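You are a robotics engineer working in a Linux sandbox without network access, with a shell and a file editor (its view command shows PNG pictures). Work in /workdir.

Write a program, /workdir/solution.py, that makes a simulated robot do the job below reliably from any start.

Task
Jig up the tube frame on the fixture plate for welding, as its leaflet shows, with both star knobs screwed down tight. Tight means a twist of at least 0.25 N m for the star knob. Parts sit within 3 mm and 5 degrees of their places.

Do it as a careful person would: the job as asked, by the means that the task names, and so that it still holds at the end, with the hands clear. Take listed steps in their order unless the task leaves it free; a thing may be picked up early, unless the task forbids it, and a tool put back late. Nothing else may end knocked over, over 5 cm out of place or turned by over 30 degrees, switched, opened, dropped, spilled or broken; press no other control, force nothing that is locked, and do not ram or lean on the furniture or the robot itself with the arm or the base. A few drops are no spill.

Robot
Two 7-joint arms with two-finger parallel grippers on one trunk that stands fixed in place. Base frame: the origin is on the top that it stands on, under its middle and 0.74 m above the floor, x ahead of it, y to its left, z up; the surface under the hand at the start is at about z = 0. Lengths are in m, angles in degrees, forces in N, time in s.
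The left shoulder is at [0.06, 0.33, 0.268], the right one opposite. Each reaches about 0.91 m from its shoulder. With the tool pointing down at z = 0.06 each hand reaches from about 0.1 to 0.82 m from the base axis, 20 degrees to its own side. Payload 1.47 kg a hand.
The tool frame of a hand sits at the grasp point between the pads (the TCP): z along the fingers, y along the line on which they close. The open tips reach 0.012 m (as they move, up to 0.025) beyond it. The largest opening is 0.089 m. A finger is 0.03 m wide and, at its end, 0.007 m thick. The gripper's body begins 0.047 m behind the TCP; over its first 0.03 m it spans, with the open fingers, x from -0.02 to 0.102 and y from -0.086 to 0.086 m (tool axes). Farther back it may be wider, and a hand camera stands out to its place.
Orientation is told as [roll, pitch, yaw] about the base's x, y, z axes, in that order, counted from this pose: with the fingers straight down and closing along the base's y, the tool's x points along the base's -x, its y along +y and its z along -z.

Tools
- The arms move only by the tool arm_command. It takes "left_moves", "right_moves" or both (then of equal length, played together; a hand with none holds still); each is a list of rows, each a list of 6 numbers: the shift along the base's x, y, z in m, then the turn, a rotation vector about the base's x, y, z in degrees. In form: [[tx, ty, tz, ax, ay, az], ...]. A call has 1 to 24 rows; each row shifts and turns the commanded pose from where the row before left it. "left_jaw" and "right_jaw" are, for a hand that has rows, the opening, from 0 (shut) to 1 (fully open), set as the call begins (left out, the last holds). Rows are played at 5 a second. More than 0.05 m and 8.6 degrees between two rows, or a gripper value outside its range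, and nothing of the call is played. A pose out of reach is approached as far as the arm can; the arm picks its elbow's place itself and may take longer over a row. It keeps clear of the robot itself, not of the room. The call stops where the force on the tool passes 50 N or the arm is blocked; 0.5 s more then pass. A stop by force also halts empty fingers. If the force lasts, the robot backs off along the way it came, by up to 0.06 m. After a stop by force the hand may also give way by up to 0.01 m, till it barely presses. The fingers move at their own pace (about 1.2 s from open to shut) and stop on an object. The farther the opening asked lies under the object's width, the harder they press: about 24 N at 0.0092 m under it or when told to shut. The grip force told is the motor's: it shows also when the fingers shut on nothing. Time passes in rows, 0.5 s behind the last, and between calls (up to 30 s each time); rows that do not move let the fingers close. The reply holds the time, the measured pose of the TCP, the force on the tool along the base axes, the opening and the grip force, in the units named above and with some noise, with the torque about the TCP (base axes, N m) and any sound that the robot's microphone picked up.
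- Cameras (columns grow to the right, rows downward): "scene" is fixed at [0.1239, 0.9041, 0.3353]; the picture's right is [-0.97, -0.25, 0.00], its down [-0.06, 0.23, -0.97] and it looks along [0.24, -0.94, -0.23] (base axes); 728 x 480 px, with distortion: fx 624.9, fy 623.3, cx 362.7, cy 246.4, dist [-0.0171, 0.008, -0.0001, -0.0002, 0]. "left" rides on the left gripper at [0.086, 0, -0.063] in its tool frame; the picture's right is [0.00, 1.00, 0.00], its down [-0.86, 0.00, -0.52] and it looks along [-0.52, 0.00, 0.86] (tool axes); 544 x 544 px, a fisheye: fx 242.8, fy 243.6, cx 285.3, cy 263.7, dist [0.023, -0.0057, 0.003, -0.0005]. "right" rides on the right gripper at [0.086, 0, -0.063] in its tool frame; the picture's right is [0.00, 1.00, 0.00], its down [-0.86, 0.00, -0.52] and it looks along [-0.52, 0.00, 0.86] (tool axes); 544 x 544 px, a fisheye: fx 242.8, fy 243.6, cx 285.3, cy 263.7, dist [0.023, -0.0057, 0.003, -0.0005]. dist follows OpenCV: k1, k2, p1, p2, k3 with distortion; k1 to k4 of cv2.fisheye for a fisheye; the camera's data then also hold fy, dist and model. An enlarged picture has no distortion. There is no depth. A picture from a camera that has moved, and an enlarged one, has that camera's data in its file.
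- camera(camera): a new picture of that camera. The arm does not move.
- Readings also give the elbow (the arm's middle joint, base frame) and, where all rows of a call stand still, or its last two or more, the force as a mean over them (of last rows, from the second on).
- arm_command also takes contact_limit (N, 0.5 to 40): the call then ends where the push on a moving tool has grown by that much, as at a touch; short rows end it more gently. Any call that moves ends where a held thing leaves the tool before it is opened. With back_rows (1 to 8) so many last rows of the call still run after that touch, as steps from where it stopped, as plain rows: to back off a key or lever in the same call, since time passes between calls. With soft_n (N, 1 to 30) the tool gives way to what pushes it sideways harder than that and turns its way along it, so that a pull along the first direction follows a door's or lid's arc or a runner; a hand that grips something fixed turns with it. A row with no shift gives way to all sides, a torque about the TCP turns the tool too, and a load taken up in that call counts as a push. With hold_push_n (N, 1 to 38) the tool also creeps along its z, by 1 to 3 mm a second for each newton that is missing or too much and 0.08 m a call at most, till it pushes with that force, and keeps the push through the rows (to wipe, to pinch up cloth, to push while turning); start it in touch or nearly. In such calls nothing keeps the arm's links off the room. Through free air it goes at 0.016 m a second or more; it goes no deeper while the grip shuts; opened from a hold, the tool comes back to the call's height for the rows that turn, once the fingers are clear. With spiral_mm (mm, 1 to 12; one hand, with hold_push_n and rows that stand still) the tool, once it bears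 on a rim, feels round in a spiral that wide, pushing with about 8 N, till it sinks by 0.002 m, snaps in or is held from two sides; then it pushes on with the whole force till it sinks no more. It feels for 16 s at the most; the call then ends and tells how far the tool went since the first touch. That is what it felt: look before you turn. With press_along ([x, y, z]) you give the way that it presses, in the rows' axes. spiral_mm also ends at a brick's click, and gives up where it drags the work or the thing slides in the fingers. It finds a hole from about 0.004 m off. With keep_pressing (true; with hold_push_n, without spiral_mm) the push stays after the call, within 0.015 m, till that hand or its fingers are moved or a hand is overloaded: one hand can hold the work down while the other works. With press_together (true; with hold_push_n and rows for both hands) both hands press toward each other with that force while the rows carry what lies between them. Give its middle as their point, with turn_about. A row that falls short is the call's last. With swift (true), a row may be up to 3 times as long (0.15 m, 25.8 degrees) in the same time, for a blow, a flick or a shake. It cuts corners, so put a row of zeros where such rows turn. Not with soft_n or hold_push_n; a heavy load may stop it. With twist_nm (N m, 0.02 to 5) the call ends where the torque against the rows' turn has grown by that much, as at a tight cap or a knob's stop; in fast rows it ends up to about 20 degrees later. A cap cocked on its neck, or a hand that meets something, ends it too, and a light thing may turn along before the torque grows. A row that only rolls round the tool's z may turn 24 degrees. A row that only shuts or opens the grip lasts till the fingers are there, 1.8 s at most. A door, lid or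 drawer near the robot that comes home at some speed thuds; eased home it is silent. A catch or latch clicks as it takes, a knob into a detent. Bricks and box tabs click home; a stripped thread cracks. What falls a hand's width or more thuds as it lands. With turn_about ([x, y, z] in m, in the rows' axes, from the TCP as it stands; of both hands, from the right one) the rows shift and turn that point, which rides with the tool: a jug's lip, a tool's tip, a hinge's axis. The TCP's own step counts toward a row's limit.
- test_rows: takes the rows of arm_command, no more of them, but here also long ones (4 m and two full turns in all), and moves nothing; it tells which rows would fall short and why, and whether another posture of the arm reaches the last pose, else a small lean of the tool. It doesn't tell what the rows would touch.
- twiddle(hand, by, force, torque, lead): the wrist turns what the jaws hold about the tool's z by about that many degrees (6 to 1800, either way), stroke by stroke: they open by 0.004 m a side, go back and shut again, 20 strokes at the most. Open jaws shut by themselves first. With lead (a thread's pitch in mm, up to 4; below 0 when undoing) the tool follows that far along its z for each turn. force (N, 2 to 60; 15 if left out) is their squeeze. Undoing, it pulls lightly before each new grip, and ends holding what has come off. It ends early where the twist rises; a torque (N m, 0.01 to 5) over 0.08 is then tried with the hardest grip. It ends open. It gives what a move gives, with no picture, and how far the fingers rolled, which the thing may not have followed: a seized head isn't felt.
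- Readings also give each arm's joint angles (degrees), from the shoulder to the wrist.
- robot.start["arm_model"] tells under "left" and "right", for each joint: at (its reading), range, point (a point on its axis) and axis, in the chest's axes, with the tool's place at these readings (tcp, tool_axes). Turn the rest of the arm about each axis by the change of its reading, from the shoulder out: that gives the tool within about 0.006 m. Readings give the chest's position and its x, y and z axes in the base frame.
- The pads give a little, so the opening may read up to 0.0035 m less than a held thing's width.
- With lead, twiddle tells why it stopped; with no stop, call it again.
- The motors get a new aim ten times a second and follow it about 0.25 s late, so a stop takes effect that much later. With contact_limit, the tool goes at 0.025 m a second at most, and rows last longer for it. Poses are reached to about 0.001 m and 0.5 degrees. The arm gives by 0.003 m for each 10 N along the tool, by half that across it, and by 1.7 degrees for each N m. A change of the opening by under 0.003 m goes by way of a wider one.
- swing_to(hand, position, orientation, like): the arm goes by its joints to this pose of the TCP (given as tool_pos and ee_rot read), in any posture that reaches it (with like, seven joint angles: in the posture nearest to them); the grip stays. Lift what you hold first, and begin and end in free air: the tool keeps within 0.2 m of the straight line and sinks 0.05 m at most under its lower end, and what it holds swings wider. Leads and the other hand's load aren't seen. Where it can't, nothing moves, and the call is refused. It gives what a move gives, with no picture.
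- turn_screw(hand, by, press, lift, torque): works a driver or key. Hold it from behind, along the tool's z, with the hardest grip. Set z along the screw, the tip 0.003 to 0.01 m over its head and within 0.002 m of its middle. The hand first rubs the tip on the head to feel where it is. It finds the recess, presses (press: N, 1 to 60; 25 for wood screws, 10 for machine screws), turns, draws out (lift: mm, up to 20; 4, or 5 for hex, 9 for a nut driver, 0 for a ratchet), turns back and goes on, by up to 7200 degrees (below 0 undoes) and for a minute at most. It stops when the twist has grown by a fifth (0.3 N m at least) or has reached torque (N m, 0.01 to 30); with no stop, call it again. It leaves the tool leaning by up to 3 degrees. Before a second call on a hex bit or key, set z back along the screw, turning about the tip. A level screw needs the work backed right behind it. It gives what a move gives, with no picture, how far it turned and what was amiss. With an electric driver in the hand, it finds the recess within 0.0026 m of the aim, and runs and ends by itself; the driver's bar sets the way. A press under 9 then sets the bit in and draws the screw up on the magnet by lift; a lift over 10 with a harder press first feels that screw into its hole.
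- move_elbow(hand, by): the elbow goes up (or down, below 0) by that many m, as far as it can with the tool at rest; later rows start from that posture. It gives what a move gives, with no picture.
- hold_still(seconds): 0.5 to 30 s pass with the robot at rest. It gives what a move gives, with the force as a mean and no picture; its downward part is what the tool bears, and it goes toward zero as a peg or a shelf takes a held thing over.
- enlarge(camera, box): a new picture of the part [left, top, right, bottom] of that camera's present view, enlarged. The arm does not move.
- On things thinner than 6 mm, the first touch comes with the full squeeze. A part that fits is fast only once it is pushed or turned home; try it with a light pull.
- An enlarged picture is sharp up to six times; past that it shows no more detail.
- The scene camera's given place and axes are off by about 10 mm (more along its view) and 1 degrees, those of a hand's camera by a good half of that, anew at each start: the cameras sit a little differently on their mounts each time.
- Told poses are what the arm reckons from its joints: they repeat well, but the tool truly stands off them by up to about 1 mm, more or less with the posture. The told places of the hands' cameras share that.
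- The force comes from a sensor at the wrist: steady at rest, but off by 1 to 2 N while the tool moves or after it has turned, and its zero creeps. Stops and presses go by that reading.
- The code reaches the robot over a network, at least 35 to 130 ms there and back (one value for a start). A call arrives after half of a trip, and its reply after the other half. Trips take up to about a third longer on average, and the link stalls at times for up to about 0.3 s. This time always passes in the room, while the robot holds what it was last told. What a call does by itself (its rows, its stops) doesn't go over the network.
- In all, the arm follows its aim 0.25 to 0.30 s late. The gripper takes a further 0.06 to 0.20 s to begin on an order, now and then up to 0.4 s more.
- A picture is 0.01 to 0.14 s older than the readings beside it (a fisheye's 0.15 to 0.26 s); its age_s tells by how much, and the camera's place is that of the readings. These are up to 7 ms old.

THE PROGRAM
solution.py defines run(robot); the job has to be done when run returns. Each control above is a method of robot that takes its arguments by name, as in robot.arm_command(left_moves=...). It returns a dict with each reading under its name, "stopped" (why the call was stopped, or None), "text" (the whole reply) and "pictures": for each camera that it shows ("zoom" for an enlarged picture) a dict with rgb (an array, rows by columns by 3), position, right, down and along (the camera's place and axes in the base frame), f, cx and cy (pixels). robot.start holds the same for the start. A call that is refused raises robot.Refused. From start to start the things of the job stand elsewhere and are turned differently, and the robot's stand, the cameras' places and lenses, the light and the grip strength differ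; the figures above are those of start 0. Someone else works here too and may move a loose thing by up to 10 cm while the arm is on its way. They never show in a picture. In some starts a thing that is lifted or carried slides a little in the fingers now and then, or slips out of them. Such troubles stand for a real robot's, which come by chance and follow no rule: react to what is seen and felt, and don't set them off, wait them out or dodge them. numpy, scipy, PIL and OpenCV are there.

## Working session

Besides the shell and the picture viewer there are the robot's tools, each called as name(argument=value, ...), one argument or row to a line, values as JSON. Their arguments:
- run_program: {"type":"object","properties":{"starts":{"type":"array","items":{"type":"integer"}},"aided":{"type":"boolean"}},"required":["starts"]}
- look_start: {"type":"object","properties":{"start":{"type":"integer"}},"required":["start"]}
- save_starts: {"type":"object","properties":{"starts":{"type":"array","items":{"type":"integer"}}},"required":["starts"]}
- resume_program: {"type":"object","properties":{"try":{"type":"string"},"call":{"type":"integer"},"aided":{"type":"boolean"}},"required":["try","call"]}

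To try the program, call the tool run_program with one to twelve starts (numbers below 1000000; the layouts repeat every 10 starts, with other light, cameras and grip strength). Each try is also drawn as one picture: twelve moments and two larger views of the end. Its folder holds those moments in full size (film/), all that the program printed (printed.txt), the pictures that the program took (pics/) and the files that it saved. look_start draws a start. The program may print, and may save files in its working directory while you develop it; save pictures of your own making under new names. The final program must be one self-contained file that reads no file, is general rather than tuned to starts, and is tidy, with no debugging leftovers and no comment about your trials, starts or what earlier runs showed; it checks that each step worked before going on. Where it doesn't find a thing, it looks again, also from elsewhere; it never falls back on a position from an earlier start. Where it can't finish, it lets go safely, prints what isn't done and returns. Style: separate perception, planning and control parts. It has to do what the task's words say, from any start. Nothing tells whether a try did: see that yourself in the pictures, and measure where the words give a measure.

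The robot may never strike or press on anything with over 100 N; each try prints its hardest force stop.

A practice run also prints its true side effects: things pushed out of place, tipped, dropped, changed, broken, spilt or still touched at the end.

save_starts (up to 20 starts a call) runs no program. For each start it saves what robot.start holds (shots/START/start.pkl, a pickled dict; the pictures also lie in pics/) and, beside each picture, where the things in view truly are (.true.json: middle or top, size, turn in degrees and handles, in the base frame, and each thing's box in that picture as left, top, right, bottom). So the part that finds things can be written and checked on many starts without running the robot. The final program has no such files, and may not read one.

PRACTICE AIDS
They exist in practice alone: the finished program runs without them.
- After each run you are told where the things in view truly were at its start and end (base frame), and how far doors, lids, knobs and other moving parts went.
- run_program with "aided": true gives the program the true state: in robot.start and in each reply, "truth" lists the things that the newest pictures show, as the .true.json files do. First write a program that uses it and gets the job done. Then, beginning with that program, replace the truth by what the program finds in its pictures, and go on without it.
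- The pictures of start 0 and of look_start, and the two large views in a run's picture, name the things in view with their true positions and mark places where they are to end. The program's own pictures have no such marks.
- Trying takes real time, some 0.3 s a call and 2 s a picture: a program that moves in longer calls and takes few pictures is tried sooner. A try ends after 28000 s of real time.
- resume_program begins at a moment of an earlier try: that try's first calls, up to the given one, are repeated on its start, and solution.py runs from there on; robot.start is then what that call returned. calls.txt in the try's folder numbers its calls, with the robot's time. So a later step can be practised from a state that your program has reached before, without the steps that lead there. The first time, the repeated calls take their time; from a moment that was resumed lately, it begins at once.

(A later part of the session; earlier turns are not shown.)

```bash
cd /workdir && sed -n 420,530p src/b_perception.py
```

```text
        maps = np.float32(np.dstack([valid, *maps, is_colour(colour, colours)]) * valid[..., None])
        levels = []
        for height in np.arange(self.shape[0]) * self.step[2]:
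            scale = (eye[2] - z) / (eye[2] - height)
            corner = (eye + scale * (self.origin - eye) - points[0, 0])[:2] / cell
            levels.append(cv2.warpAffine(maps, np.c_[2 * scale * np.eye(2), corner], self.shape[1:],
                                         flags=cv2.WARP_INVERSE_MAP | cv2.INTER_LINEAR))
        return np.array(levels)

    def matches(self, kind, lie, most):
        """The best places and turns about the vertical for a part that lies one way up: (score, pose)."""
        edges, shaded = kind.edges_at(lie), kind.edges[kind.edges["smooth"] & (abs(lie[2, 2]) < 0.8)]
        edges = np.concatenate([edges[(edges["side"] >= 0) & ~edges["smooth"]], shaded[shaded["faces"][:, 0] @ lie[2, :3] > 0]])
        shares = np.cumsum(np.bincount(edges["side"])[edges["side"]] ** -0.5)
        edges = edges[np.searchsorted(shares, np.linspace(0.01, 0.99, 48) * shares[-1])]
        cloud = apply(lie, kind.cloud - kind.middle)
        lie = make_pose(z=-cloud[:, 2].min()) @ lie @ make_pose(*-kind.middle)
        levels, rows = self.shape[0] - int(np.ptp(cloud[:, 2]) / self.step[2]) - 2, self.shape[1]
        margin = int(np.linalg.norm(cloud[:, :2], axis=1).max() / self.step[0]) + 2
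        first = margin * (rows + 1)
        best, best_yaw = np.zeros((2, max(levels, 1) * rows * rows - 2 * first), np.float32)

        def gather(volumes, points):
            total = np.zeros(len(best), np.int16)
            for volume, start in zip(volumes, first + np.rint(points / self.step).astype(int) @ [1, rows, rows * rows]):
                total += volume[start:start + len(best)]
            return total / np.float32(self.SCALE * len(points))

        period = 360 if abs(lie[2, 2]) < 0.999 else 360 / (kind.turns or 360)
        for yaw in np.arange(0, period * (levels > 0), np.degrees(1.5 / margin)):
            pose = make_pose(yaw=yaw) @ lie
            along = edges["tangent"] @ pose[:2, :3].T @ [1, 1j]
            directions = np.rint(np.angle(along) / np.pi * self.DIRECTIONS).astype(int) % self.DIRECTIONS
            coloured = gather(itertools.repeat(self.colour), apply(pose, kind.core[::len(kind.core) // 8]))
            score = gather([self.edges[k] for k in directions], apply(pose, edges["point"]))
            score *= np.maximum(0.2 + 0.8 * coloured, 0)
            np.putmask(best_yaw, score > best, yaw)
            np.maximum(best, score, out=best)
        best, best_yaw = (np.pad(each, first).reshape(-1, rows, rows)[:, margin:-margin, margin:-margin]
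                          for each in (best, best_yaw))
        found, apart = [], int(0.012 / self.step[0])
        while len(found) < most and best.max() > 0:
            k, j, i = peak = np.unravel_index(best.argmax(), best.shape)
            spot = self.origin + self.step * [i + margin, j + margin, k]
            found.append((best[peak], make_pose(*spot, yaw=best_yaw[peak]) @ lie))
            best[:, max(0, j - apart):j + apart + 1, max(0, i - apart):i + apart + 1] = 0
        return found


def lies(kind):
    """The ways up in which a part may come to rest, level or leaning."""
    if kind.is_long:
        rolls = range(0 if kind is BAR else -90, 91, 30)
        return [make_pose(roll=roll, pitch=pitch) for roll in rolls for pitch in (0, 6, 12, 18, 25)]
    if kind is GUSSET:
        return [make_pose(roll=roll, pitch=pitch) for roll in range(-90, 91, 18) for pitch in (0, 12, 24, 38, 52)]
    return [make_pose(roll=roll) @ make_pose(yaw=spin) for roll in range(0, 181 if kind.shank else 91, 15)
            for spin in ((0, 17, 34) if kind is KNOB and roll % 180 else (0,))]


def look_alikes(kind, pose):
    """Poses that are easily mistaken for the given one."""
    turns = [make_pose(roll=roll, yaw=yaw) for roll in range(0, 360, 90 if kind in TUBES else 180) for yaw in (0, 180)]
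    turns += [make_pose(yaw=yaw) for yaw in (13, 26, 39) if kind is KNOB]
    return [pose @ make_pose(*kind.middle) @ turn @ make_pose(*-kind.middle) for turn in turns]


def colour_share(views, kind, pose):
    """How much of a part at this pose has its kind's colour."""
    points = apply(pose, kind.core)
    shown = [view.shows(points) for view in views]
    coloured = [is_colour(kind.colour, view.colours(view.project(points)[None]))[0] for view in views]
    return np.sum(np.logical_and(shown, coloured)) / max(1, np.sum(shown))


def find_strays(views, kind, centre, reach, bench, hints):
    """Fits of parts of a kind that are new to the bench and may lie any way up near `centre`, best first."""
    cell = float(np.clip(kind.radius / 12, 0.002, 0.004))
    relief = Relief(views, kind.colour, centre, reach + kind.span + 3 * cell, cell, bench.known_edges(), bench.is_taken)
    matches = sorted((match for lie in lies(kind) for match in relief.matches(kind, lie, 10)), key=lambda match: -match[0])
    views = [view.behind([(bench.plate, PLATE_BOX)]) for view in views]

    def refine(poses):
        fits = (fit_edges(views, kind.edges_at(pose), pose, ANY_WAY, 0.004, 0.0005) for pose in poses)
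        fits = (fit_edges(views, kind.edges_at(fit.pose), fit.pose, ANY_WAY, 0.002, 0.0005) for fit in fits if fit.support > 0.5)
        return [fit for fit in fits if fit.sides > 0.6 and colour_share(views, kind, fit.pose) > 0.3
                and bench.is_new(Part(kind, fit.pose)) and bench.bears(Part(kind, fit.pose))]

    def best_apart(fits):
        kept = []
        for fit in sorted(fits, key=lambda fit: -fit.merit):
            if not any(Part(kind, other.pose).holds(apply(fit.pose, kind.middle), 0.008) for other in kept):
                kept.append(fit)
        return kept

    fits = best_apart(refine([*hints, *(pose for _, pose in matches[:150 if reach > 0.05 else 60])]))[:5]
    return best_apart(fits + refine(pose for fit in fits for pose in look_alikes(kind, fit.pose)))


def fit_in_hand(views, kind, expected, tool):
    """A held part's pose; it may have slid or turned between the pads."""
    edges = kind.edges_at(np.eye(4))
    best = fit_edges(views, edges, expected, IN_HAND)
    pads = tool @ make_pose(z=finger_reach(kind.width) - 0.008)
    for turn, out, across in itertools.product((0, 3, -3, 6, -6, 10, -10, 15, -15), (0, 0.004), (0, 0.004, -0.004, 0.009, -0.009)):
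        if best.support > 0.95:
            break
        fit = fit_edges(views, edges, pads @ make_pose(across, 0, out, pitch=turn) @ inverse(pads) @ expected, IN_HAND)
        if fit.merit > best.merit + 0.02:
            best = fit
    return best
```

```bash
cd /workdir && cat src/c_planning.py
```

```text
# ======================================================================================
# Planning
# ======================================================================================

YAW_RANGE = {"left": (-50, 300), "right": (-300, 50)}
OUTWARD = {"left": 1, "right": -1}
ROBOT_POSTS = ((0.06, 0.33), (0.06, -0.33), (-0.01, 0.0))  # both arms' feet and the trunk
POST_RADIUS = 0.063
FINGER_GAP = 0.003       # beside a part, as the fingers come down
LEAST_GAP = 0.0018       # the same where room is short
RELEASE_GAP = 0.002      # beside a part, as they let go
GUSSET_SETBACK = 0.017   # a gusset is set down this far short of its corner, which has no room for a finger
TRAVEL_HEIGHT = 0.103    # of the lowest point of the hand and its load
KIT_REACH = 0.47         # to either side of the plate; what lies farther belongs to other kits
TOLERANCE = 0.002        # of a seated part
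MOST_LEAN = 62           # of the hand, from straight down


def misplacement(place, pose):
    """How far a pose is from a place: in metres, and in degrees of turn or tilt."""
    offset = inverse(place.pose) @ pose
    turn = abs(wrap(yaw_of(offset), 360 / place.kind.turns)) if place.kind.turns in (1, 2) else 0
    return np.linalg.norm(offset[:3, 3]), max(turn, tilt_of(offset))


def sits_at(place, pose, tolerance):
    distance, angle = misplacement(place, pose)
    return distance < tolerance and angle < (4 if place.kind.turns else 8)


def before_corner(gusset, place):
    """Whether a gusset lies so that a push brings it home."""
    offset = inverse(place.pose) @ gusset.pose
    x, y, z = offset[:3, 3]
    return abs(x) < 0.007 and -GUSSET_SETBACK - 0.012 < y < 0.003 and abs(z) < 0.003 and misplacement(place, gusset.pose)[1] < 15


def on_stud(knob, place):
    x, y, z = (inverse(place.pose) @ knob.pose)[:3, 3]
    return np.hypot(x, y) < 0.0025 and z < KNOB.entry + 0.003 and tilt_of(knob.pose) < 10


class Bench:
    """What is known of the table: the plate, what stands fixed, and where each part is."""

    def __init__(self, plate):
        self.plate = plate
        self.places = [Part(place.kind, plate @ place.pose) for place in leaflet_places()]
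        self.studs = [(plate @ make_pose(*stud), STUD_BOX) for stud in STUDS]
        self.fixed = np.zeros((0, 3))
        self.leaflet_feet = np.array([[1.0, 0.0]])
        self.seated = {}     # place: the part there, as seen
        self.loose = []
        self.last_seen = {}  # kind: where to begin the search for a part that is lacking
        self.tolerance = TOLERANCE

    def map_fixed_things(self, leaflet_feet):
        """Points on the plate and its studs, the racks, the robot's posts, the leaning leaflets and behind them."""
        studs = [cover(circle(radius) + stud, z) for stud in STUDS
                 for radius, z in ((0.0081, 0.005), (0.005, 0.015), (0.005, 0.03), (0.005, STUD_HEIGHT))]
        clouds = [apply(self.plate, np.vstack([cover(PLATE_OUTLINE, 0, 0.005), *studs]))]
        for kinds, along, across, z in RACK_BOARDS:
            racked = [part.pose[:2, 3] for part in self.loose if part.kind in kinds
                      and abs(part.pose[2, 3] - part.kind.height - RACK_FLOORS[part.kind]) < 0.004]
            if len(racked) > 1:
                middle, size, turn = cv2.minAreaRect(np.float32(racked) * 1000)
                outline = rectangle(max(size) / 1000 + 2 * along, min(size) / 1000 + 2 * across)
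                board = make_pose(*np.divide(middle, 1000), yaw=turn + 90 * (size[0] < size[1]))
                clouds.append(apply(board, cover(outline, z, 0.005)))
        back = leaflet_feet[:, 0].max()
        for z in np.arange(0.003, 0.26, 0.008):
            clouds += [np.c_[circle(POST_RADIUS, 48) + post, np.full(48, z)] for post in ROBOT_POSTS]
            clouds.append(np.c_[np.minimum(leaflet_feet[:, 0] + 0.72 * z, back), leaflet_feet[:, 1],
                                np.full(len(leaflet_feet), z)])
        self.fixed, self.leaflet_feet = np.vstack(clouds), leaflet_feet

    def parts(self, but=None):
        return [part for part in [*self.seated.values(), *self.loose] if part is not but]

    def obstacles(self, but=None):
        return np.vstack([self.fixed] + [part.cloud for part in self.parts(but)])

    def screens(self, above=0.0):
        """The boxes of the studs, and of the parts that rise above a height."""
        return self.studs + [part.screen for part in self.parts() if part.cloud[:, 2].max() > above]

    def lacks(self, kind):
        return sum(place.kind is kind for place in self.places) > sum(part.kind is kind for part in self.parts())

    def uppermost(self, part):
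        """The top of the pile that a part lies under, or else the part itself."""
        cloud = part.cloud
        below = cKDTree(cloud[:, :2])
        for other in self.parts(part):
            over = other.cloud[below.query(other.cloud[:, :2])[0] < 0.002]
            if len(over) and over[:, 2].min() > cloud[cKDTree(over[:, :2]).query(cloud[:, :2])[0] < 0.004, 2].mean():
                return self.uppermost(other) if other.middle[2] > part.middle[2] else other
        return part

    def known_edges(self):
        return [(PLATE_EDGES, self.plate)] + [(part.kind.edges_at(part.pose), part.pose) for part in self.parts()]

    def side_of(self, point):
        return "left" if point[1] > self.plate[1, 3] else "right"

    def is_taken(self, points):
        """Which points lie within a known thing, or beyond the kit's share of the table."""
        x, y, _ = np.moveaxis(points, -1, 0)
        taken = (np.abs(y - self.plate[1, 3]) > KIT_REACH) | (x > np.interp(y, *self.leaflet_feet.T[::-1]) + 0.006)
        for post in ROBOT_POSTS:
            taken |= np.hypot(x - post[0], y - post[1]) < POST_RADIUS
        for pose, (low, high) in [(self.plate, PLATE_BOX), *self.screens()]:
            local = apply(inverse(pose), points)
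            taken |= np.all((local > low + 0.001) & (local < high - 0.001), axis=-1)
        return taken

    def is_new(self, part):
        """Whether a finding has room where it is, and is none of the known parts."""
        return (self.is_taken(apply(part.pose, part.kind.core)).mean() < 0.3
                and not any(other.kind is part.kind and other.holds(part.middle) for other in self.parts()))

    def bears(self, part):
        """Whether a finding rests on the table or on a known thing."""
        cloud, obstacles = part.cloud, self.obstacles()
        near = obstacles[np.linalg.norm(obstacles - part.middle, axis=1) < part.kind.span + 0.01]
        return cloud[:, 2].min() > -0.005 and (cloud[:, 2].min() < 0.006 or cKDTree(near).query(cloud)[0].min() < 0.007)

    def open_places(self, kind):
        return [place for place in self.places if place.kind is kind and place not in self.seated]

    def note(self, part):
        """File a part that was seen; a knob is seated only once it has been found tight."""
        part = part.right_way_up()
        for place in self.open_places(part.kind):
            if part.kind is not KNOB and sits_at(place, part.pose, self.tolerance):
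                self.seated[place] = part
                return
        self.loose.append(part)

    def forget(self, part):
        self.loose = [other for other in self.loose if other is not part]
        self.seated = {place: other for place, other in self.seated.items() if other is not part}

    def lose(self, part):
        self.forget(part)
        self.last_seen[part.kind] = part.middle

    def next_place(self):
        return next((place for place in self.places if place not in self.seated), None)

    def part_for(self, place):
        """The loose part to take next: one on the way to this place, else what lies on top or nearest."""
        def rank(part):
            begun = before_corner if part.kind is GUSSET else on_stud
            claims = [other for other in self.open_places(part.kind) if part.kind in (GUSSET, KNOB) and begun(part, other)]
            nearness = np.linalg.norm(part.middle[:2] - self.plate[:2, 3]) - 10 * part.cloud[:, 2].max()
            return place not in claims, len(claims), nearness
        return min((part for part in self.loose if part.kind is place.kind), key=rank, default=None)


# ---- room for the hand


def hand_space(opening):
    return np.vstack([hand_boxes(opening), CAMERA_AND_WRIST])


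def height_over_table(tool, opening):
    """The heights of the lowest points of the fingers and of the rest of the hand."""
    boxes = hand_space(opening)
    lowest = apply(tool, corners(boxes))[..., 2].min(1)
    finger = boxes[:, 1, 2] > 0
    return lowest[finger].min(), lowest[~finger].min()


def clearance(tool, opening, obstacles):
    """The hand's gap to the table and the obstacles, leaving aside what the finger tips at most graze."""
    tips, rest = height_over_table(tool, opening)
    gap = min(0.02, rest, tips if tips < -0.001 else 1)
    local = apply(inverse(tool), obstacles[obstacles[:, 2] > min(tips + 0.001, rest - 0.01)])
    local = local[np.all((local > [-0.08, -0.115, -0.35]) & (local < [0.125, 0.115, 0.045]), axis=1)]
    for low, high in hand_space(opening):
        beyond = np.maximum(low - local, local - high)
        gap = (np.linalg.norm(np.maximum(beyond, 0), axis=1) + np.minimum(beyond.max(1), 0)).min(initial=gap)
    return gap


def crowding(tool, opening, obstacles):
    """What it costs to have the hand here; without end where it does not fit."""
    gap = clearance(tool, opening, obstacles)
    return np.inf if gap < -0.0011 else (max(0.0, 0.008 - gap) / 0.001) ** 2


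def opening_for(width, tool, obstacles):
    """An opening that shares the room beside a part between both faces of the fingers."""
    room = FINGER_GAP + clearance(tool, width + 2 * FINGER_GAP, obstacles)
    return width + 2 * np.clip(room / 2, LEAST_GAP, FINGER_GAP)


def stances_for(tool, side):
    """The stances that give a tool pose within the wrist's range."""
    low, high = YAW_RANGE[side]
    if tilt_of(tool @ FINGERS_DOWN) > MOST_LEAN or abs(tool[2, 1]) > 0.72:
        return []
    stance = stance_of(tool, (low + high) / 2)
    return [stance] if low <= stance[5] <= high else []


# ---- grasps and transfers


@dataclass
class Grasp:
    """A hold on a part: the tool's pose in the part's frame, and the width between the pads."""
    kind: Kind
    tool: np.ndarray
    width: float

    @property
    def load(self):
        """The part's points in the tool's frame."""
        return apply(inverse(self.tool), self.kind.cloud)

    def depth(self, stance):
        """How far the hand must back off from this stance for its finger tips to be clear of the part."""
        way = (backed(stance, 1.0) - stance)[:3] @ tool_pose(stance)[:3, :3]
        tips = np.array([[x, 0, finger_reach(self.width)] for x in (-0.0155, 0.0155)])
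        return (self.load[np.abs(self.load[:, 0]) < 0.04] @ way).max() - (tips @ way).min()


@dataclass
class Transfer:
    grasp: Grasp
    take: np.ndarray
    put: np.ndarray


def alike(part):
    """The poses in which a part looks the same."""
    count = part.kind.turns or 24
    return [part.pose @ make_pose(yaw=360 * k / count) for k in range(count)]


def grasp_at(kind, tips, width):
    """The grasp with the finger tips at a pose whose z points back along the hand."""
    centred = make_pose(y=kind.outline[:, 1].max() - kind.width / 2)
    return Grasp(kind, centred @ tips @ make_pose(z=finger_reach(width)) @ FINGERS_DOWN, width)


def plain_grasps(kind, farthest=0.05):
    """Grasps from above a part, each with what it costs in steadiness."""
    shifts = [shift for shift in (0, 0.018, 0.036, 0.05, 0.065, 0.08) if shift <= min(farthest, kind.radius - 0.03)] or [0]
    leans = (0, 12, -12, 24, -24, 36, -36) if kind.is_long else (0,)
    for shift, lean, turn in itertools.product({*shifts, *np.negative(shifts)}, leans, (0, 180) if kind.turns % 2 else (0,)):
        depth = kind.grip_depth - 0.0155 * abs(np.sin(np.radians(lean)))
        tips = make_pose(shift, 0, -depth, pitch=lean, yaw=turn)
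        yield grasp_at(kind, tips, kind.width), 200 * abs(shift) + 0.8 * abs(lean)


def swivelling_grasps(kind, tilt):
    """Grasps of a round part that turn it about the jaws' line, upright or first onto its side: (grasp, lie, cost)."""
    pitches = (0, 90, -90) if tilt > 100 else (0,)
    for lean, pitch, deep, across, turn in itertools.product(range(-180, 180, 10), pitches, (0.007, 0.004),
                                                             (0, 0.005, -0.005, 0.01, -0.01), (0, 180) if kind.turns else (0,)):
        if abs(wrap(lean + pitch)) <= MOST_LEAN:
            tips = make_pose(z=-kind.height / 2, pitch=lean) @ make_pose(across, 0, -deep, yaw=turn)
            cost = 0.6 * abs(pitch) + 600 * abs(across) - 1000 * deep + 0.007 * wrap(lean + pitch) ** 2
            yield grasp_at(kind, tips, kind.width), make_pose(pitch=pitch), cost


def toppling_grasps(kind):
    """Grasps of a flat part on edge, which is then leant over until it falls flat: (grasp, lie, cost)."""
    roll = max(42, np.degrees(np.arctan2(kind.height, kind.width)) + 9)
    shifts = (0, 0.02, -0.02, 0.04, -0.04, 0.06, -0.06) if kind.is_long else (0,)
    spins = range(0, 360 if kind.turns else 1, 180 if kind.is_long else 15)
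    for shift, spin, bite, turn, way in itertools.product(shifts, spins, (0.0095, 0.0065), (0, 180), (1, -1)):
        edge = make_pose(shift, 0, -kind.height / 2, roll=90, yaw=spin)
        local = apply(inverse(edge), kind.cloud)
        top = local[np.abs(local[:, 0]) < 0.012, 2].max()
        grasp = grasp_at(kind, edge @ make_pose(z=top - bite, yaw=turn), kind.height)
        yield grasp, tool_pose([0, 0, 0, way * roll, 0, 0]) @ inverse(grasp.tool), 300 * abs(shift) - 2000 * bite


def takes(part, grasp, obstacles, side, shunned):
    """The stances in which a grasp can be had on a part, each with its cost."""
    for pose in alike(part):
        tool = pose @ grasp.tool
        tries = sum(np.linalg.norm(tool[:3, 3] - other[:3, 3]) < 0.006
                    and np.all(np.abs(np.sum(tool * other, 0)[1:3]) > 0.97) for other in shunned)
        for stance in stances_for(tool, side):
            cost = crowding(tool, grasp.width + 2 * FINGER_GAP, obstacles) if tries < 2 else np.inf
            slant = abs(stance[3]) + (0 if part.kind.is_long else 0.007 * stance[4] ** 2)
            if cost < np.inf:
                yield cost + 25 * tries + slant, stance


def plan_transfers(part, place, obstacles, side, yaw, shunned):
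    """Ways to move a part straight to its place, best first."""
    kind, options = part.kind, []
    for grasp, cost in plain_grasps(kind):
        puts = [(crowding(pose @ grasp.tool, kind.width + 2 * RELEASE_GAP - 0.001, obstacles), stance)
                for pose in alike(place) for stance in stances_for(pose @ grasp.tool, side)]
        for (take_cost, take), (put_cost, put) in itertools.product(takes(part, grasp, obstacles, side, shunned), puts):
            turning = 0.02 * (abs(take[5] - yaw) + abs(put[5] - take[5]))
            if kind is KNOB:  # leave the wrist room to start the thread
                turning += 0.2 * (YAW_RANGE[side][1] - put[5])
            options.append((cost + take_cost + put_cost + turning, Transfer(grasp, take, put)))
    return [transfer for cost, transfer in sorted(options, key=lambda option: option[0]) if cost < np.inf]


def on_table(grasp, lie):
    """The tool's pose when the part rests on the table, this way up, with its middle over the origin."""
    cloud = apply(lie, grasp.kind.cloud)
    middle = apply(lie, grasp.kind.middle)
    return make_pose(-middle[0], -middle[1], -cloud[:, 2].min()) @ lie @ grasp.tool


def free_puts(grasp, lie, start, plate, obstacles, side):
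    """Stances that set a held part on a free spot of the table, this way up: the nearest for each turn of the hand."""
    tool, options = on_table(grasp, lie), []
    footprint = apply(tool, grasp.load)[::4]
    taken = cKDTree(obstacles[:, :2])
    spots = np.array(list(itertools.product(np.arange(0.12, 0.52, 0.02), plate[1, 3] + np.arange(-0.3, 0.31, 0.02))))
    spots = spots[(OUTWARD[side] * spots[:, 1] > -0.08) & (np.linalg.norm(np.abs(spots) - ROBOT_POSTS[0], axis=1) > 0.16)]
    spots = spots[np.argsort(np.linalg.norm(spots - start[:2], axis=1))]
    low, high = YAW_RANGE[side]
    for yaw in range(low + 20, high, 30):
        turn = make_pose(yaw=yaw - yaw_of(tool @ FINGERS_DOWN))
        gaps = taken.query(spots[:, None] + apply(turn, footprint)[:, :2], distance_upper_bound=0.04)[0].min(1)
        for spot in spots[gaps > 0.028]:
            pose = make_pose(*spot) @ turn @ tool
            wrist_aside = abs(apply(pose, [0, 0, -0.15])[1] - plate[1, 3])
            if wrist_aside < 0.34 and clearance(pose, grasp.width + 2 * RELEASE_GAP, obstacles[obstacles[:, 2] > 0]) > 0.004:
                options.append((100 * np.linalg.norm(spot - start[:2]) + 0.1 * abs(yaw - start[5]), stance_of(pose, yaw)))
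                break
    return [stance for _, stance in sorted(options, key=lambda option: option[0])]


def plan_set_asides(part, plate, obstacles, side, yaw, shunned):
    """Ways to set a part that lies awkwardly on a free spot, more nearly upright; best first."""
    kind, options = part.kind, []
    ways = [(grasp, np.eye(4), cost) for grasp, cost in plain_grasps(kind, kind.radius)]
    ways += swivelling_grasps(kind, tilt_of(part.pose)) if kind.shank else toppling_grasps(kind)
    for grasp, lie, cost in ways:
        tips, rest = height_over_table(on_table(grasp, lie), grasp.width + 2 * RELEASE_GAP)
        if tips > -0.001 and rest > 0.005:
            cost += 1000 * max(0.0, 0.015 - rest)
            options += [(cost + take_cost + 0.02 * abs(take[5] - yaw), grasp, lie, take)
                        for take_cost, take in takes(part, grasp, obstacles, side, shunned)]
    tried = []
    for _, grasp, lie, take in sorted(options, key=lambda option: option[0]):
        turn = np.r_[take[3:], stance_of(lie @ grasp.tool, 0)[3:5]]
        if len(tried) < 12 and all(np.abs(turn - other).max() > 8 for other in tried):
            tried.append(turn)
            yield from (Transfer(grasp, take, put) for put in free_puts(grasp, lie, take, plate, obstacles, side))


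def plan_drags(part, obstacles, side, yaw, earlier):
    """Ways to drag a part into more room under shut fingers, best first: (first stance, last stance)."""
    cloud = part.cloud
    central = cloud[np.linalg.norm(cloud[:, :2] - part.middle[:2], axis=1) < 0.008]
    top = np.r_[part.middle[:2], central[:, 2].max() + finger_reach(0)]
    beside = obstacles[obstacles[:, 2] > cloud[:, 2].min() + 0.003]
    walls, options = cKDTree(beside[:, :2]), []

    def room(shift):
        gaps = np.minimum(walls.query(cloud[::3, :2] + shift)[0], 0.025)
        return gaps.min(), gaps.mean()

    least = min(room(0)[0], 0.004) - 0.001
    for way in circle(1, 24):
        for length in np.arange(0.005, 0.151, 0.005):
            nearest, mean = room(way * length)
            if nearest < least or top[0] + way[0] * length < 0.1:
                break
            repeats = sum(np.linalg.norm(first[:2] - top[:2]) < 0.01 and np.dot(last[:2] - first[:2], way) > 0
                          for first, last in earlier)
            if length > 0.022:
                options.append((0.15 * length + 0.02 * repeats - nearest - mean, way * length))
    low, high = YAW_RANGE[side]
    for _, shift in sorted(options, key=lambda option: option[0])[:60]:
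        stances = [np.r_[top, 0, 0, turn] for turn in range(low + 5, high, 15)]
        costs = [sum(crowding(tool_pose(stance + np.r_[share * shift, 0, 0, 0, 0]), 0, obstacles)
                     for share in (0, 0.3, 0.6, 1)) + 0.02 * abs(stance[5] - yaw) for stance in stances]
        yield from ((stances[k], stances[k] + np.r_[shift, 0, 0, 0, 0]) for k in np.argsort(costs)[:3] if costs[k] < np.inf)


def plan_gusset_push(gusset, place, obstacles, side, yaw):
    """Ways to push a gusset home with shut fingers, best first: (first stance, last stance)."""
    behind, options = GUSSET.outline[:, 1].min() - 0.007, []
    for across, turn in itertools.product((-0.009, -0.006, 0.006, 0.009), (0, 180)):
        z = finger_reach(0) - GUSSET.grip_depth + 0.001
        level = make_pose(*gusset.pose[:3, 3], yaw=yaw_of(gusset.pose))
        first = level @ make_pose(across, behind - 0.003, z, yaw=turn) @ FINGERS_DOWN
        last = place.pose @ make_pose(across, behind + 0.0012, z, yaw=turn) @ FINGERS_DOWN
        options += [(crowding(first, 0, obstacles) + 0.02 * abs(stance[5] - yaw), stance, stance_of(last, stance[5]))
                    for stance in stances_for(first, side)]
    return [option[1:] for option in sorted(options, key=lambda option: option[0]) if option[0] < np.inf]


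# ---- ways through the air


def descent(goal, place):
    """Stances that lower a part to its goal in short legs; a tube keeps off the pins till the last."""
    legs = [raised(goal, place.kind.entry + height) for height in (0.009, 0.0065, 0.004, 0.0015)]
    if place.kind in TUBES:
        inward = np.r_[place.pose[:3, 1] * 0.0003, 0, 0, 0]
        legs += [raised(goal, height) for height in (0.0215, 0.012, 0.003)]
        return [leg + inward for leg in legs] + [raised(goal, -0.001) - inward]
    return legs + [raised(goal, -0.001)]


def aloft(stance, points=HAND_CORNERS):
    """The stance at travelling height, for these points of the hand and its load."""
    return raised(stance, TRAVEL_HEIGHT - apply(tool_pose(stance), points)[:, 2].min())


def route(start, end):
    """The way of an empty hand: up to travelling height, across, and down."""
    return [aloft(stance) for stance in (start, end) if stance[2] < aloft(stance)[2] - 0.003] + [end]


def carrying_route(grasp, start, end, bench):
    """The way of a loaded hand; it turns where the hand and the part have room to swing."""
    points = np.vstack([HAND_CORNERS, grasp.load[::5]])
    height = max(aloft(stance, points)[2] for stance in np.linspace(start, end, 7))
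    first, last = (raised(stance, height - stance[2]) for stance in (start, end))
    halfway, centre = (first[:3] + last[:3]) / 2, np.r_[bench.plate[:2, 3], height]
    turns = ([np.r_[halfway, first[3:]]], [np.r_[halfway, last[3:]]], [np.r_[centre, first[3:]], np.r_[centre, last[3:]]])
    tall = cKDTree(bench.fixed[bench.fixed[:, 2] > TRAVEL_HEIGHT - 0.02])

    def room(way):
        stances = np.vstack([np.linspace(a, b, 10) for a, b in zip(way, way[1:])])
        return min(0.015, tall.query([apply(tool_pose(stance), points) for stance in stances], distance_upper_bound=0.02)[0].min())

    return max(([first, *turn, last] for turn in turns), key=room) + [end]


# ---- places to look from


def calibration_stances(plate, side):
    """Stances whose cameras see the whole plate from different sides and slants."""
    stances = []
    for pitch, yaw in ((25, 0), (0, 90), (25, 90), (0, 180)):
        offset = make_pose(yaw=OUTWARD[side] * yaw)[:3, 0] * (0.045 - 0.0015 * pitch)
        stances.append(np.r_[plate[:3, 3] + offset + [0, 0, 0.16], 0, pitch, OUTWARD[side] * yaw])
    return stances


def survey_stances(plate, side):
    """Stances that look over the table on one side of the plate."""
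    x, y = plate[:2, 3]
    return [np.array([x + dx, y + OUTWARD[side] * dy, 0.2, 0, 0, 0])
            for dx, dy in ((-0.03, 0.17), (0.14, 0.17), (0.14, 0.32), (0.0, 0.34))]


def viewing_stances(eye, obstacles, side, yaw):
    """Stances with room around them that put the hand's camera at a point, the least turn first."""
    low, high = YAW_RANGE[side]
    for turn in sorted([yaw, *range(low + 5, high, 45)], key=lambda turn: abs(turn - yaw)):
        stance = np.r_[eye - apply(tool_pose([0, 0, 0, 0, 0, turn]), CAMERA_PLACE), 0, 0, turn]
        if clearance(tool_pose(stance), FULL_OPENING, obstacles) > 0.015:
            yield stance


def eyes_around(spot, radius, height, count=4):
    return [np.r_[spot[:2] + offset, height] for offset in circle(radius, 2 * count)[1::2]]


def close_eyes(point):
    return [np.r_[point[:2], 0.2], *eyes_around(point, 0.065, 0.2)]


def search_spots(plate, last_seen):
    """The spot where a part was last, then spots all over the kit's part of the table, the nearest first."""
    spots = [np.r_[x, plate[1, 3] + y, 0.03] for x in (0.19, 0.43) for y in (-0.32, -0.11, 0.11, 0.32)]
    return [last_seen, *sorted(spots, key=lambda spot: np.linalg.norm(spot - last_seen))]


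def rest_stance(plate, side):
    return np.array([0.36, plate[1, 3] + OUTWARD[side] * 0.4, 0.28, 0, 0, 0])
```

```bash
cd /workdir && cat src/d_control.py src/z_dev.py dev/inject.py dev/build.py dev/lg.sh; ls dev runs
```

```text
# ======================================================================================
# Control
# ======================================================================================

STILL = [0.0] * 6
MOST_ROWS = 24


class Mishap(Exception):
    """A step did not go as planned."""


class Stuck(Mishap):
    """An arm did not get where it was sent."""


class Arm:
    """One arm with its hand and camera. Its stances are told in the frame that both arms share."""

    def __init__(self, robot, side):
        self.robot, self.side = robot, side
        self.reply = robot.start
        self.frame = np.eye(4)      # the shared frame, as this arm reckons it
        self.yaw = self.reading("ee_rot")[2]
        self.mount = inverse(self.tool) @ camera_pose(robot.start["pictures"][side])
        self.mount_error = np.eye(4)
        self.lens = robot.start["pictures"][side]
        self.load = None            # the grasp on the part that it carries
        self.home = {"position": self.reading("tool_pos").tolist(), "orientation": self.reading("ee_rot").tolist(),
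                     "like": self.reading("joint angles").tolist()}

    def reading(self, name):
        return np.asarray(self.reply[f"{self.side}_{name}"], float)

    @property
    def tool(self):
        return inverse(self.frame) @ tool_pose(np.r_[self.reading("tool_pos"), self.reading("ee_rot")])

    @property
    def stance(self):
        return stance_of(self.tool, self.yaw)

    @property
    def opening(self):
        return float(self.reading("opening"))

    @property
    def holding(self):
        return self.load is not None and self.opening > self.load.width - 0.0028

    def waypoints(self, stances, step, turn):
        """The way from the present stance through the given ones, cut into short steps."""
        way = [self.stance]
        for stance in stances:
            change = stance - way[-1]
            count = int(max(np.linalg.norm(change[:3]) / step, np.linalg.norm(change[3:]) / turn)) + 1
            way += list(np.linspace(way[-1], stance, count + 1)[1:])
        return way

    def rows(self, way):
        poses = [self.frame @ tool_pose(stance) for stance in way]
        return [np.r_[b[:3, 3] - a[:3, 3], Rotation.from_matrix(b[:3, :3] @ a[:3, :3].T).as_rotvec(degrees=True)].tolist()
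                for a, b in zip(poses, poses[1:])]

    def command(self, rows, opening=None, **options):
        """Play rows; returns why they were stopped, if they were."""
        if opening is not None:
            options[f"{self.side}_jaw"] = float(np.clip(opening / FULL_OPENING, 0, 1))
        self.reply = self.robot.arm_command(**{f"{self.side}_moves": rows}, **options)
        stopped = self.reply["stopped"]
        if self.load and (not self.holding or "left the tool" in (stopped or "")):
            raise Mishap(f"the {self.load.kind.name} slipped out of the fingers")
        return stopped

    def can_reach(self, *stances):
        rows = self.rows(self.waypoints(stances, 1.0, 90))
        try:
            return "would fall short" not in self.robot.test_rows(**{f"{self.side}_moves": rows})["text"]
        except self.robot.Refused:
            return False

    def follow(self, stances, step, rest=0, opening=None, **options):
        """Go through the stances and stand for `rest` rows; returns why that was stopped, if it was."""
        way = self.waypoints(stances, step, 8.0)
        way += [way[-1]] * rest
        for first in range(0, len(way) - 1, MOST_ROWS):
            leg = way[first:first + MOST_ROWS + 1]
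            self.yaw = (min(stance[5] for stance in leg) + max(stance[5] for stance in leg)) / 2
            stopped = self.command(self.rows(leg), None if first else opening, **options)
            self.yaw = self.stance[5]
            if stopped:
                return stopped
        return None

    def move(self, *stances, step=0.04, rest=0, opening=None):
        """Go through free air."""
        stopped = self.follow(stances, step, rest, opening)
        if stopped or np.linalg.norm(self.stance[:3] - stances[-1][:3]) > 0.01:
            log("MOVE", S(self.stance), S(stances[-1]), self.reading("contact_force"), self.reading("joint angles"))
            raise Stuck(f"the {self.side} arm did not get through: {stopped}")

    def feel(self, *stances, force=5.0):
        """Go slowly, making up at each stance for the arm's lag; returns whether a touch ended it."""
        return any(self.follow([stance], 0.005, contact_limit=force) for stance in stances)

    def travel(self, stance, opening=None, rest=0):
        """Take the empty hand up to travelling height, across, and to the stance."""
        self.move(*route(self.stance, stance), opening=opening, rest=rest)

    @property
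    def wound_up(self):
        """Whether the shoulder's joints have wandered toward their ends."""
        return np.abs(self.reading("joint angles")[[0, 2]]).max() > 135

    def unwind(self):
        """Go up, and swing back into the posture that the arm began in."""
        self.follow([raised(self.stance, 0.28 - self.stance[2])], 0.04)
        with contextlib.suppress(self.robot.Refused):
            self.reply = self.robot.swing_to(hand=self.side, **self.home)
            self.yaw = self.home["orientation"][2]

    def grip(self, opening):
        self.command([STILL], opening)

    def let_go(self, width):
        """Open just enough, and draw the fingers off the part."""
        self.load = None
        self.grip(width + 2 * RELEASE_GAP)
        self.move(backed(self.stance, 0.055), step=0.015, rest=3)

    def twiddle(self, by, twist):
        """Turn what the jaws hold along its thread; returns whether it came tight."""
        self.reply = self.robot.twiddle(hand=self.side, by=by, lead=THREAD_PITCH_MM * np.sign(by), torque=twist)
        return "torque asked" in (self.reply["stopped"] or "")

    def view(self, picture):
        return View(picture, inverse(self.frame) @ camera_pose(picture) @ self.mount_error, self.tool, self.opening)

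    def look(self):
        return self.view(self.robot.camera(camera=self.side)["pictures"][self.side])

    def look_at(self, point, radius):
        """A picture of what lies within the radius of a point, enlarged where that is small."""
        local = apply(inverse(self.tool @ self.mount @ self.mount_error), point)
        half = max(45.0, self.lens["f"] * radius / np.linalg.norm(local))
        if half > 130:
            return self.look()
        column, row = np.clip(to_pixels(self.lens, local), half, len(self.lens["rgb"]) - half)
        box = [round(float(edge)) for edge in (column - half, row - half, column + half, row + half)]
        return self.view(self.robot.enlarge(camera=self.side, box=box)["pictures"]["zoom"])


class Team:
    """Both arms: one works while the other keeps out of its way."""

    def __init__(self, robot):
        self.arms = {side: Arm(robot, side) for side in OUTWARD}
        self.busy = self.arms["left"]
        self.parked = None

    def use(self, side, plate):
        arm, other = self.arms[side], self.arms["left" if side == "right" else "right"]
        if self.busy.wound_up:
            log("UNWIND", self.busy.reading("joint angles"))
            self.busy.unwind()
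        if other is not self.parked:
            self.busy = other
            other.travel(rest_stance(plate, other.side))
            self.parked = other
        self.busy = arm
        return arm


import base64, pickle, time, traceback
STATE = None
INJECT = None
CAP, MINUTES = 1500, 55
LOG = open("log.txt", "a")
def log(*a):
    print(ROBOT.n, round(ROBOT.t), *[x for x in a if x is not None], file=LOG, flush=True)
def P(pose):
    return np.round(pose[:3,3]*1e3,2).tolist(), round(float(yaw_of(pose)),2), round(float(tilt_of(pose)),2)
def F(ft): return (*P(ft.pose),'sup %.2f weak %.2f sides %.2f views %d'%(ft.support,ft.weakest,ft.sides,ft.views))
def M(kind, ft): return np.round(1e3*apply(ft.pose,kind.middle)).astype(int).tolist(), round(tilt_of(ft.pose)), 'm%.2f s%.2f w%.2f'%(ft.merit,ft.support,ft.weakest)
def S(s): return np.round(np.r_[s[:3]*1e3,s[3:]],1).tolist()
class Counting:
    def __init__(s, robot):
        s.robot, s.start, s.Refused, s.n, s.t, s.truth = robot, robot.start, robot.Refused, 0, 0, []
        s.cap, s.end = CAP, time.time() + MINUTES * 60
    def __getattr__(s, name):
        def call(**k):
            s.n += 1
            if s.n > s.cap or time.time() > s.end: raise SystemExit("CAP")
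            r = getattr(s.robot, name)(**k)
            s.t = r.get("t", s.t); s.truth = r.get("truth", s.truth)
            extra = [l for l in r["text"].split("\n") if not l.startswith(("left_", "right_", "chest", "t:", "truth", "left joints", "right joints", "stopped in", "stops so far")) and l]
            if extra and name in ("arm_command", "twiddle"): log("TEXT", name, extra)
            return r
        return call
def bench_state(b):
    return dict(feet=b.leaflet_feet, plate=b.plate, fixed=np.float32(b.fixed), loose=[(p.kind.name, p.pose) for p in b.loose],
                seated=[(b.places.index(pl), p.pose) for pl, p in b.seated.items()], last_seen={k.name: v for k, v in b.last_seen.items()})
def bench_from(st):
    by = {k.name: k for k in KINDS}; b = Bench(st["plate"]); b.fixed = np.float64(st["fixed"]); b.leaflet_feet = st.get("feet", b.leaflet_feet)
    b.loose = [Part(by[n], p) for n, p in st["loose"]]; b.seated = {b.places[i]: Part(b.places[i].kind, p) for i, p in st["seated"]}
    b.last_seen = {by[k]: v for k, v in st["last_seen"].items()}
    return b
def keep(bench, kind, spot, views, hint):
    pickle.dump(dict(bench=bench_state(bench), kind=kind.name, spot=spot, hint=hint, truth=ROBOT.truth,
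        views=[(v.lens, cv2.imencode(".png", v.image.astype(np.uint8))[1], v.camera, v.screens[0][0]) for v in views]), open(f"seek_{ROBOT.n:04d}.pkl", "wb"))
    mine = sorted((t for t in ROBOT.truth if t["name"] == kind.name and not any(p.kind is kind and p.holds(np.array(t["centre"]), 0.006) for p in bench.parts())),
                  key=lambda t: np.linalg.norm(np.array(t["centre"][:2]) - spot[:2]))
    return "TRUE " + str([(np.round(1e3*np.array(t["centre"])).astype(int).tolist(), t["tilt"]) for t in mine[:2]])
def dump(job):
    t = job.team
    st = dict(n=ROBOT.n, bench=bench_state(job.bench), busy=t.busy.side, parked=t.parked.side, disturbed=job.disturbed, shunned=job.shunned, drags=job.drags,
              arms={s: (a.frame, a.yaw, a.mount, a.mount_error, {x: y for x, y in a.lens.items() if x != "rgb"}, a.home) for s, a in t.arms.items()})
    pickle.dump(st, open(f"state_{ROBOT.n:04d}.pkl", "wb"))
def restore(robot):
    st = pickle.loads(base64.b64decode(STATE))
    job = Job.__new__(Job); t = job.team = Team.__new__(Team); t.arms = {}; robot.n = st["n"]
    for s, v in st["arms"].items():
        a = t.arms[s] = Arm.__new__(Arm)
        a.robot, a.side, a.reply, a.load = robot, s, robot.start, None
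        a.frame, a.yaw, a.mount, a.mount_error, a.lens, a.home = v; a.lens["rgb"] = np.zeros((544, 544, 3))
    t.busy, t.parked = t.arms[st["busy"]], t.arms[st["parked"]]
    job.robot, job.scout, job.shunned, job.drags, job.disturbed = robot, Scout(t), st["shunned"], st["drags"], st["disturbed"]
    job.sweeps = 0; job.scout.bench = bench_from(st["bench"])
    return job
plain_run = run
def run(robot):
    global ROBOT
    ROBOT = robot = Counting(robot)
    try:
        if INJECT: INJECT(robot)
        if not STATE: return plain_run(robot)
        job = restore(robot)
        try: job.fill_all()
        except Mishap as e: log("GAVE UP", e)
        job.finish()
    except (Exception, SystemExit):
        log(traceback.format_exc()); print(traceback.format_exc())
def INJECT(robot):
    rng = np.random.default_rng(int(abs(float(np.sum(robot.start["pictures"]["left"]["rgb"][::7, ::7])))) % 100003)
    chosen, count, plain = set(rng.choice(PICK, NDROPS, replace=False).tolist()), [-1], Arm.move
    plain_advance, now = Job.advance, [None]
    def advance(self, place):
        now[0] = self.bench.places.index(place); return plain_advance(self, place)
    Job.advance = advance
    log("INJECT", sorted(chosen))
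    def move(self, *stances, step=0.04, rest=0, opening=None):
        if self.load and step == 0.03 and rest == 3 and now[0] in chosen:
            chosen.discard(now[0])
            way = self.waypoints(stances, 0.03, 8.0)
            cost = np.r_[0, np.cumsum([np.linalg.norm((b - a)[:3]) + 0.004 for a, b in zip(way, way[1:])])]
            k = int(np.clip(np.searchsorted(cost, rng.uniform(0.1, 0.9) * cost[-1]), 1, len(way) - 2))
            self.follow(way[1:k + 1], 0.031)
            log("DROP", self.load.kind.name, S(self.stance))
            load, self.load = self.load, None
            self.follow(way[k + 1:k + 3], 0.031, opening=load.width + 0.008)
            self.load = load; self.grip(0)
        return plain(self, *stances, step=step, rest=rest, opening=opening)
    Arm.move = move
PICK, NDROPS = list(range(18)), 3
CAP, MINUTES = 1500, 70
import sys,glob,base64,pickle,ast
src=''.join(open(f).read() for f in sorted(glob.glob('/workdir/src/[a-y]_*.py')))
args=sys.argv[1:]
if 'final' in args:
    drop=set()
    for node in ast.walk(ast.parse(src)):
        if isinstance(node,ast.Expr) and isinstance(node.value,ast.Call) and getattr(node.value.func,'id','')=='log':
            drop|=set(range(node.lineno,node.end_lineno+1))
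    src=''.join(l for i,l in enumerate(src.splitlines(True),1) if i not in drop)
else:
    dev=open('/workdir/src/z_dev.py').read()
    for a in args:
        if a.endswith('.pkl'):
            b=open(a,'rb').read(); dev=dev.replace('STATE = None','STATE = %r'%base64.b64encode(b).decode()); print('resume at call',pickle.loads(b)['n'])
    src+=dev
    for a in args:
        if a.endswith('.py'): src+='\n'+open(a).read()
compile(src,'solution.py','exec'); open('/workdir/solution.py','w').write(src)
#!/bin/bash
# lg.sh run pattern
grep -v 'TEXT arm_command \["' runs/$1/log.txt | sed 's/sup 1.00 weak 1.00 sides 1.00/OK/; s/ sides 1.00//; s/views /v/; s/, /,/g; s/\([0-9]\.[0-9][0-9][0-9][0-9]\)[0-9]*/\1/g' | grep -E "${2:-.}" | cut -c1-${3:-140}
dev:
_all.py
a.png
b.png
build.py
cal0.py
common.py
drops.py
dset.py
errs5.pkl
finder.py
inject.py
leaf.png
lg.sh
meas.py
meas2.py
mini.py
o1.txt
o2.txt
seek.py
sheet.py
sheet_left.png
sheet_right.png
sheet_scene.png
src_v1
srch.py
t1.py
t10.py
t11.py
t12.py
t13.py
t14.py
t15.py
t2.py
t3.py
t4.py
t5.py
t6.py
t7.py
t8.py
t9.py
tile.py
x5.npy
x_drag.py

runs:
002_start1
003_start0
004_start0
005_start0
006_start0
007_start0
008_start0
009_start0
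010_start0
011_start0
012_start1
012_start2
012_start5
013_start0
013_start3
013_start4
013_start5
013_start7
013_start9
014_start0
014_start4
014_start5
014_start7
015_start11
015_start12
015_start13
015_start16
015_start17
015_start18
015_start19
015_start20
016_start4
017_start21
017_start22
017_start23
018_start21
018_start22
019_start24
019_start25
019_start26
019_start27
019_start28
019_start29
019_start30
019_start31
```

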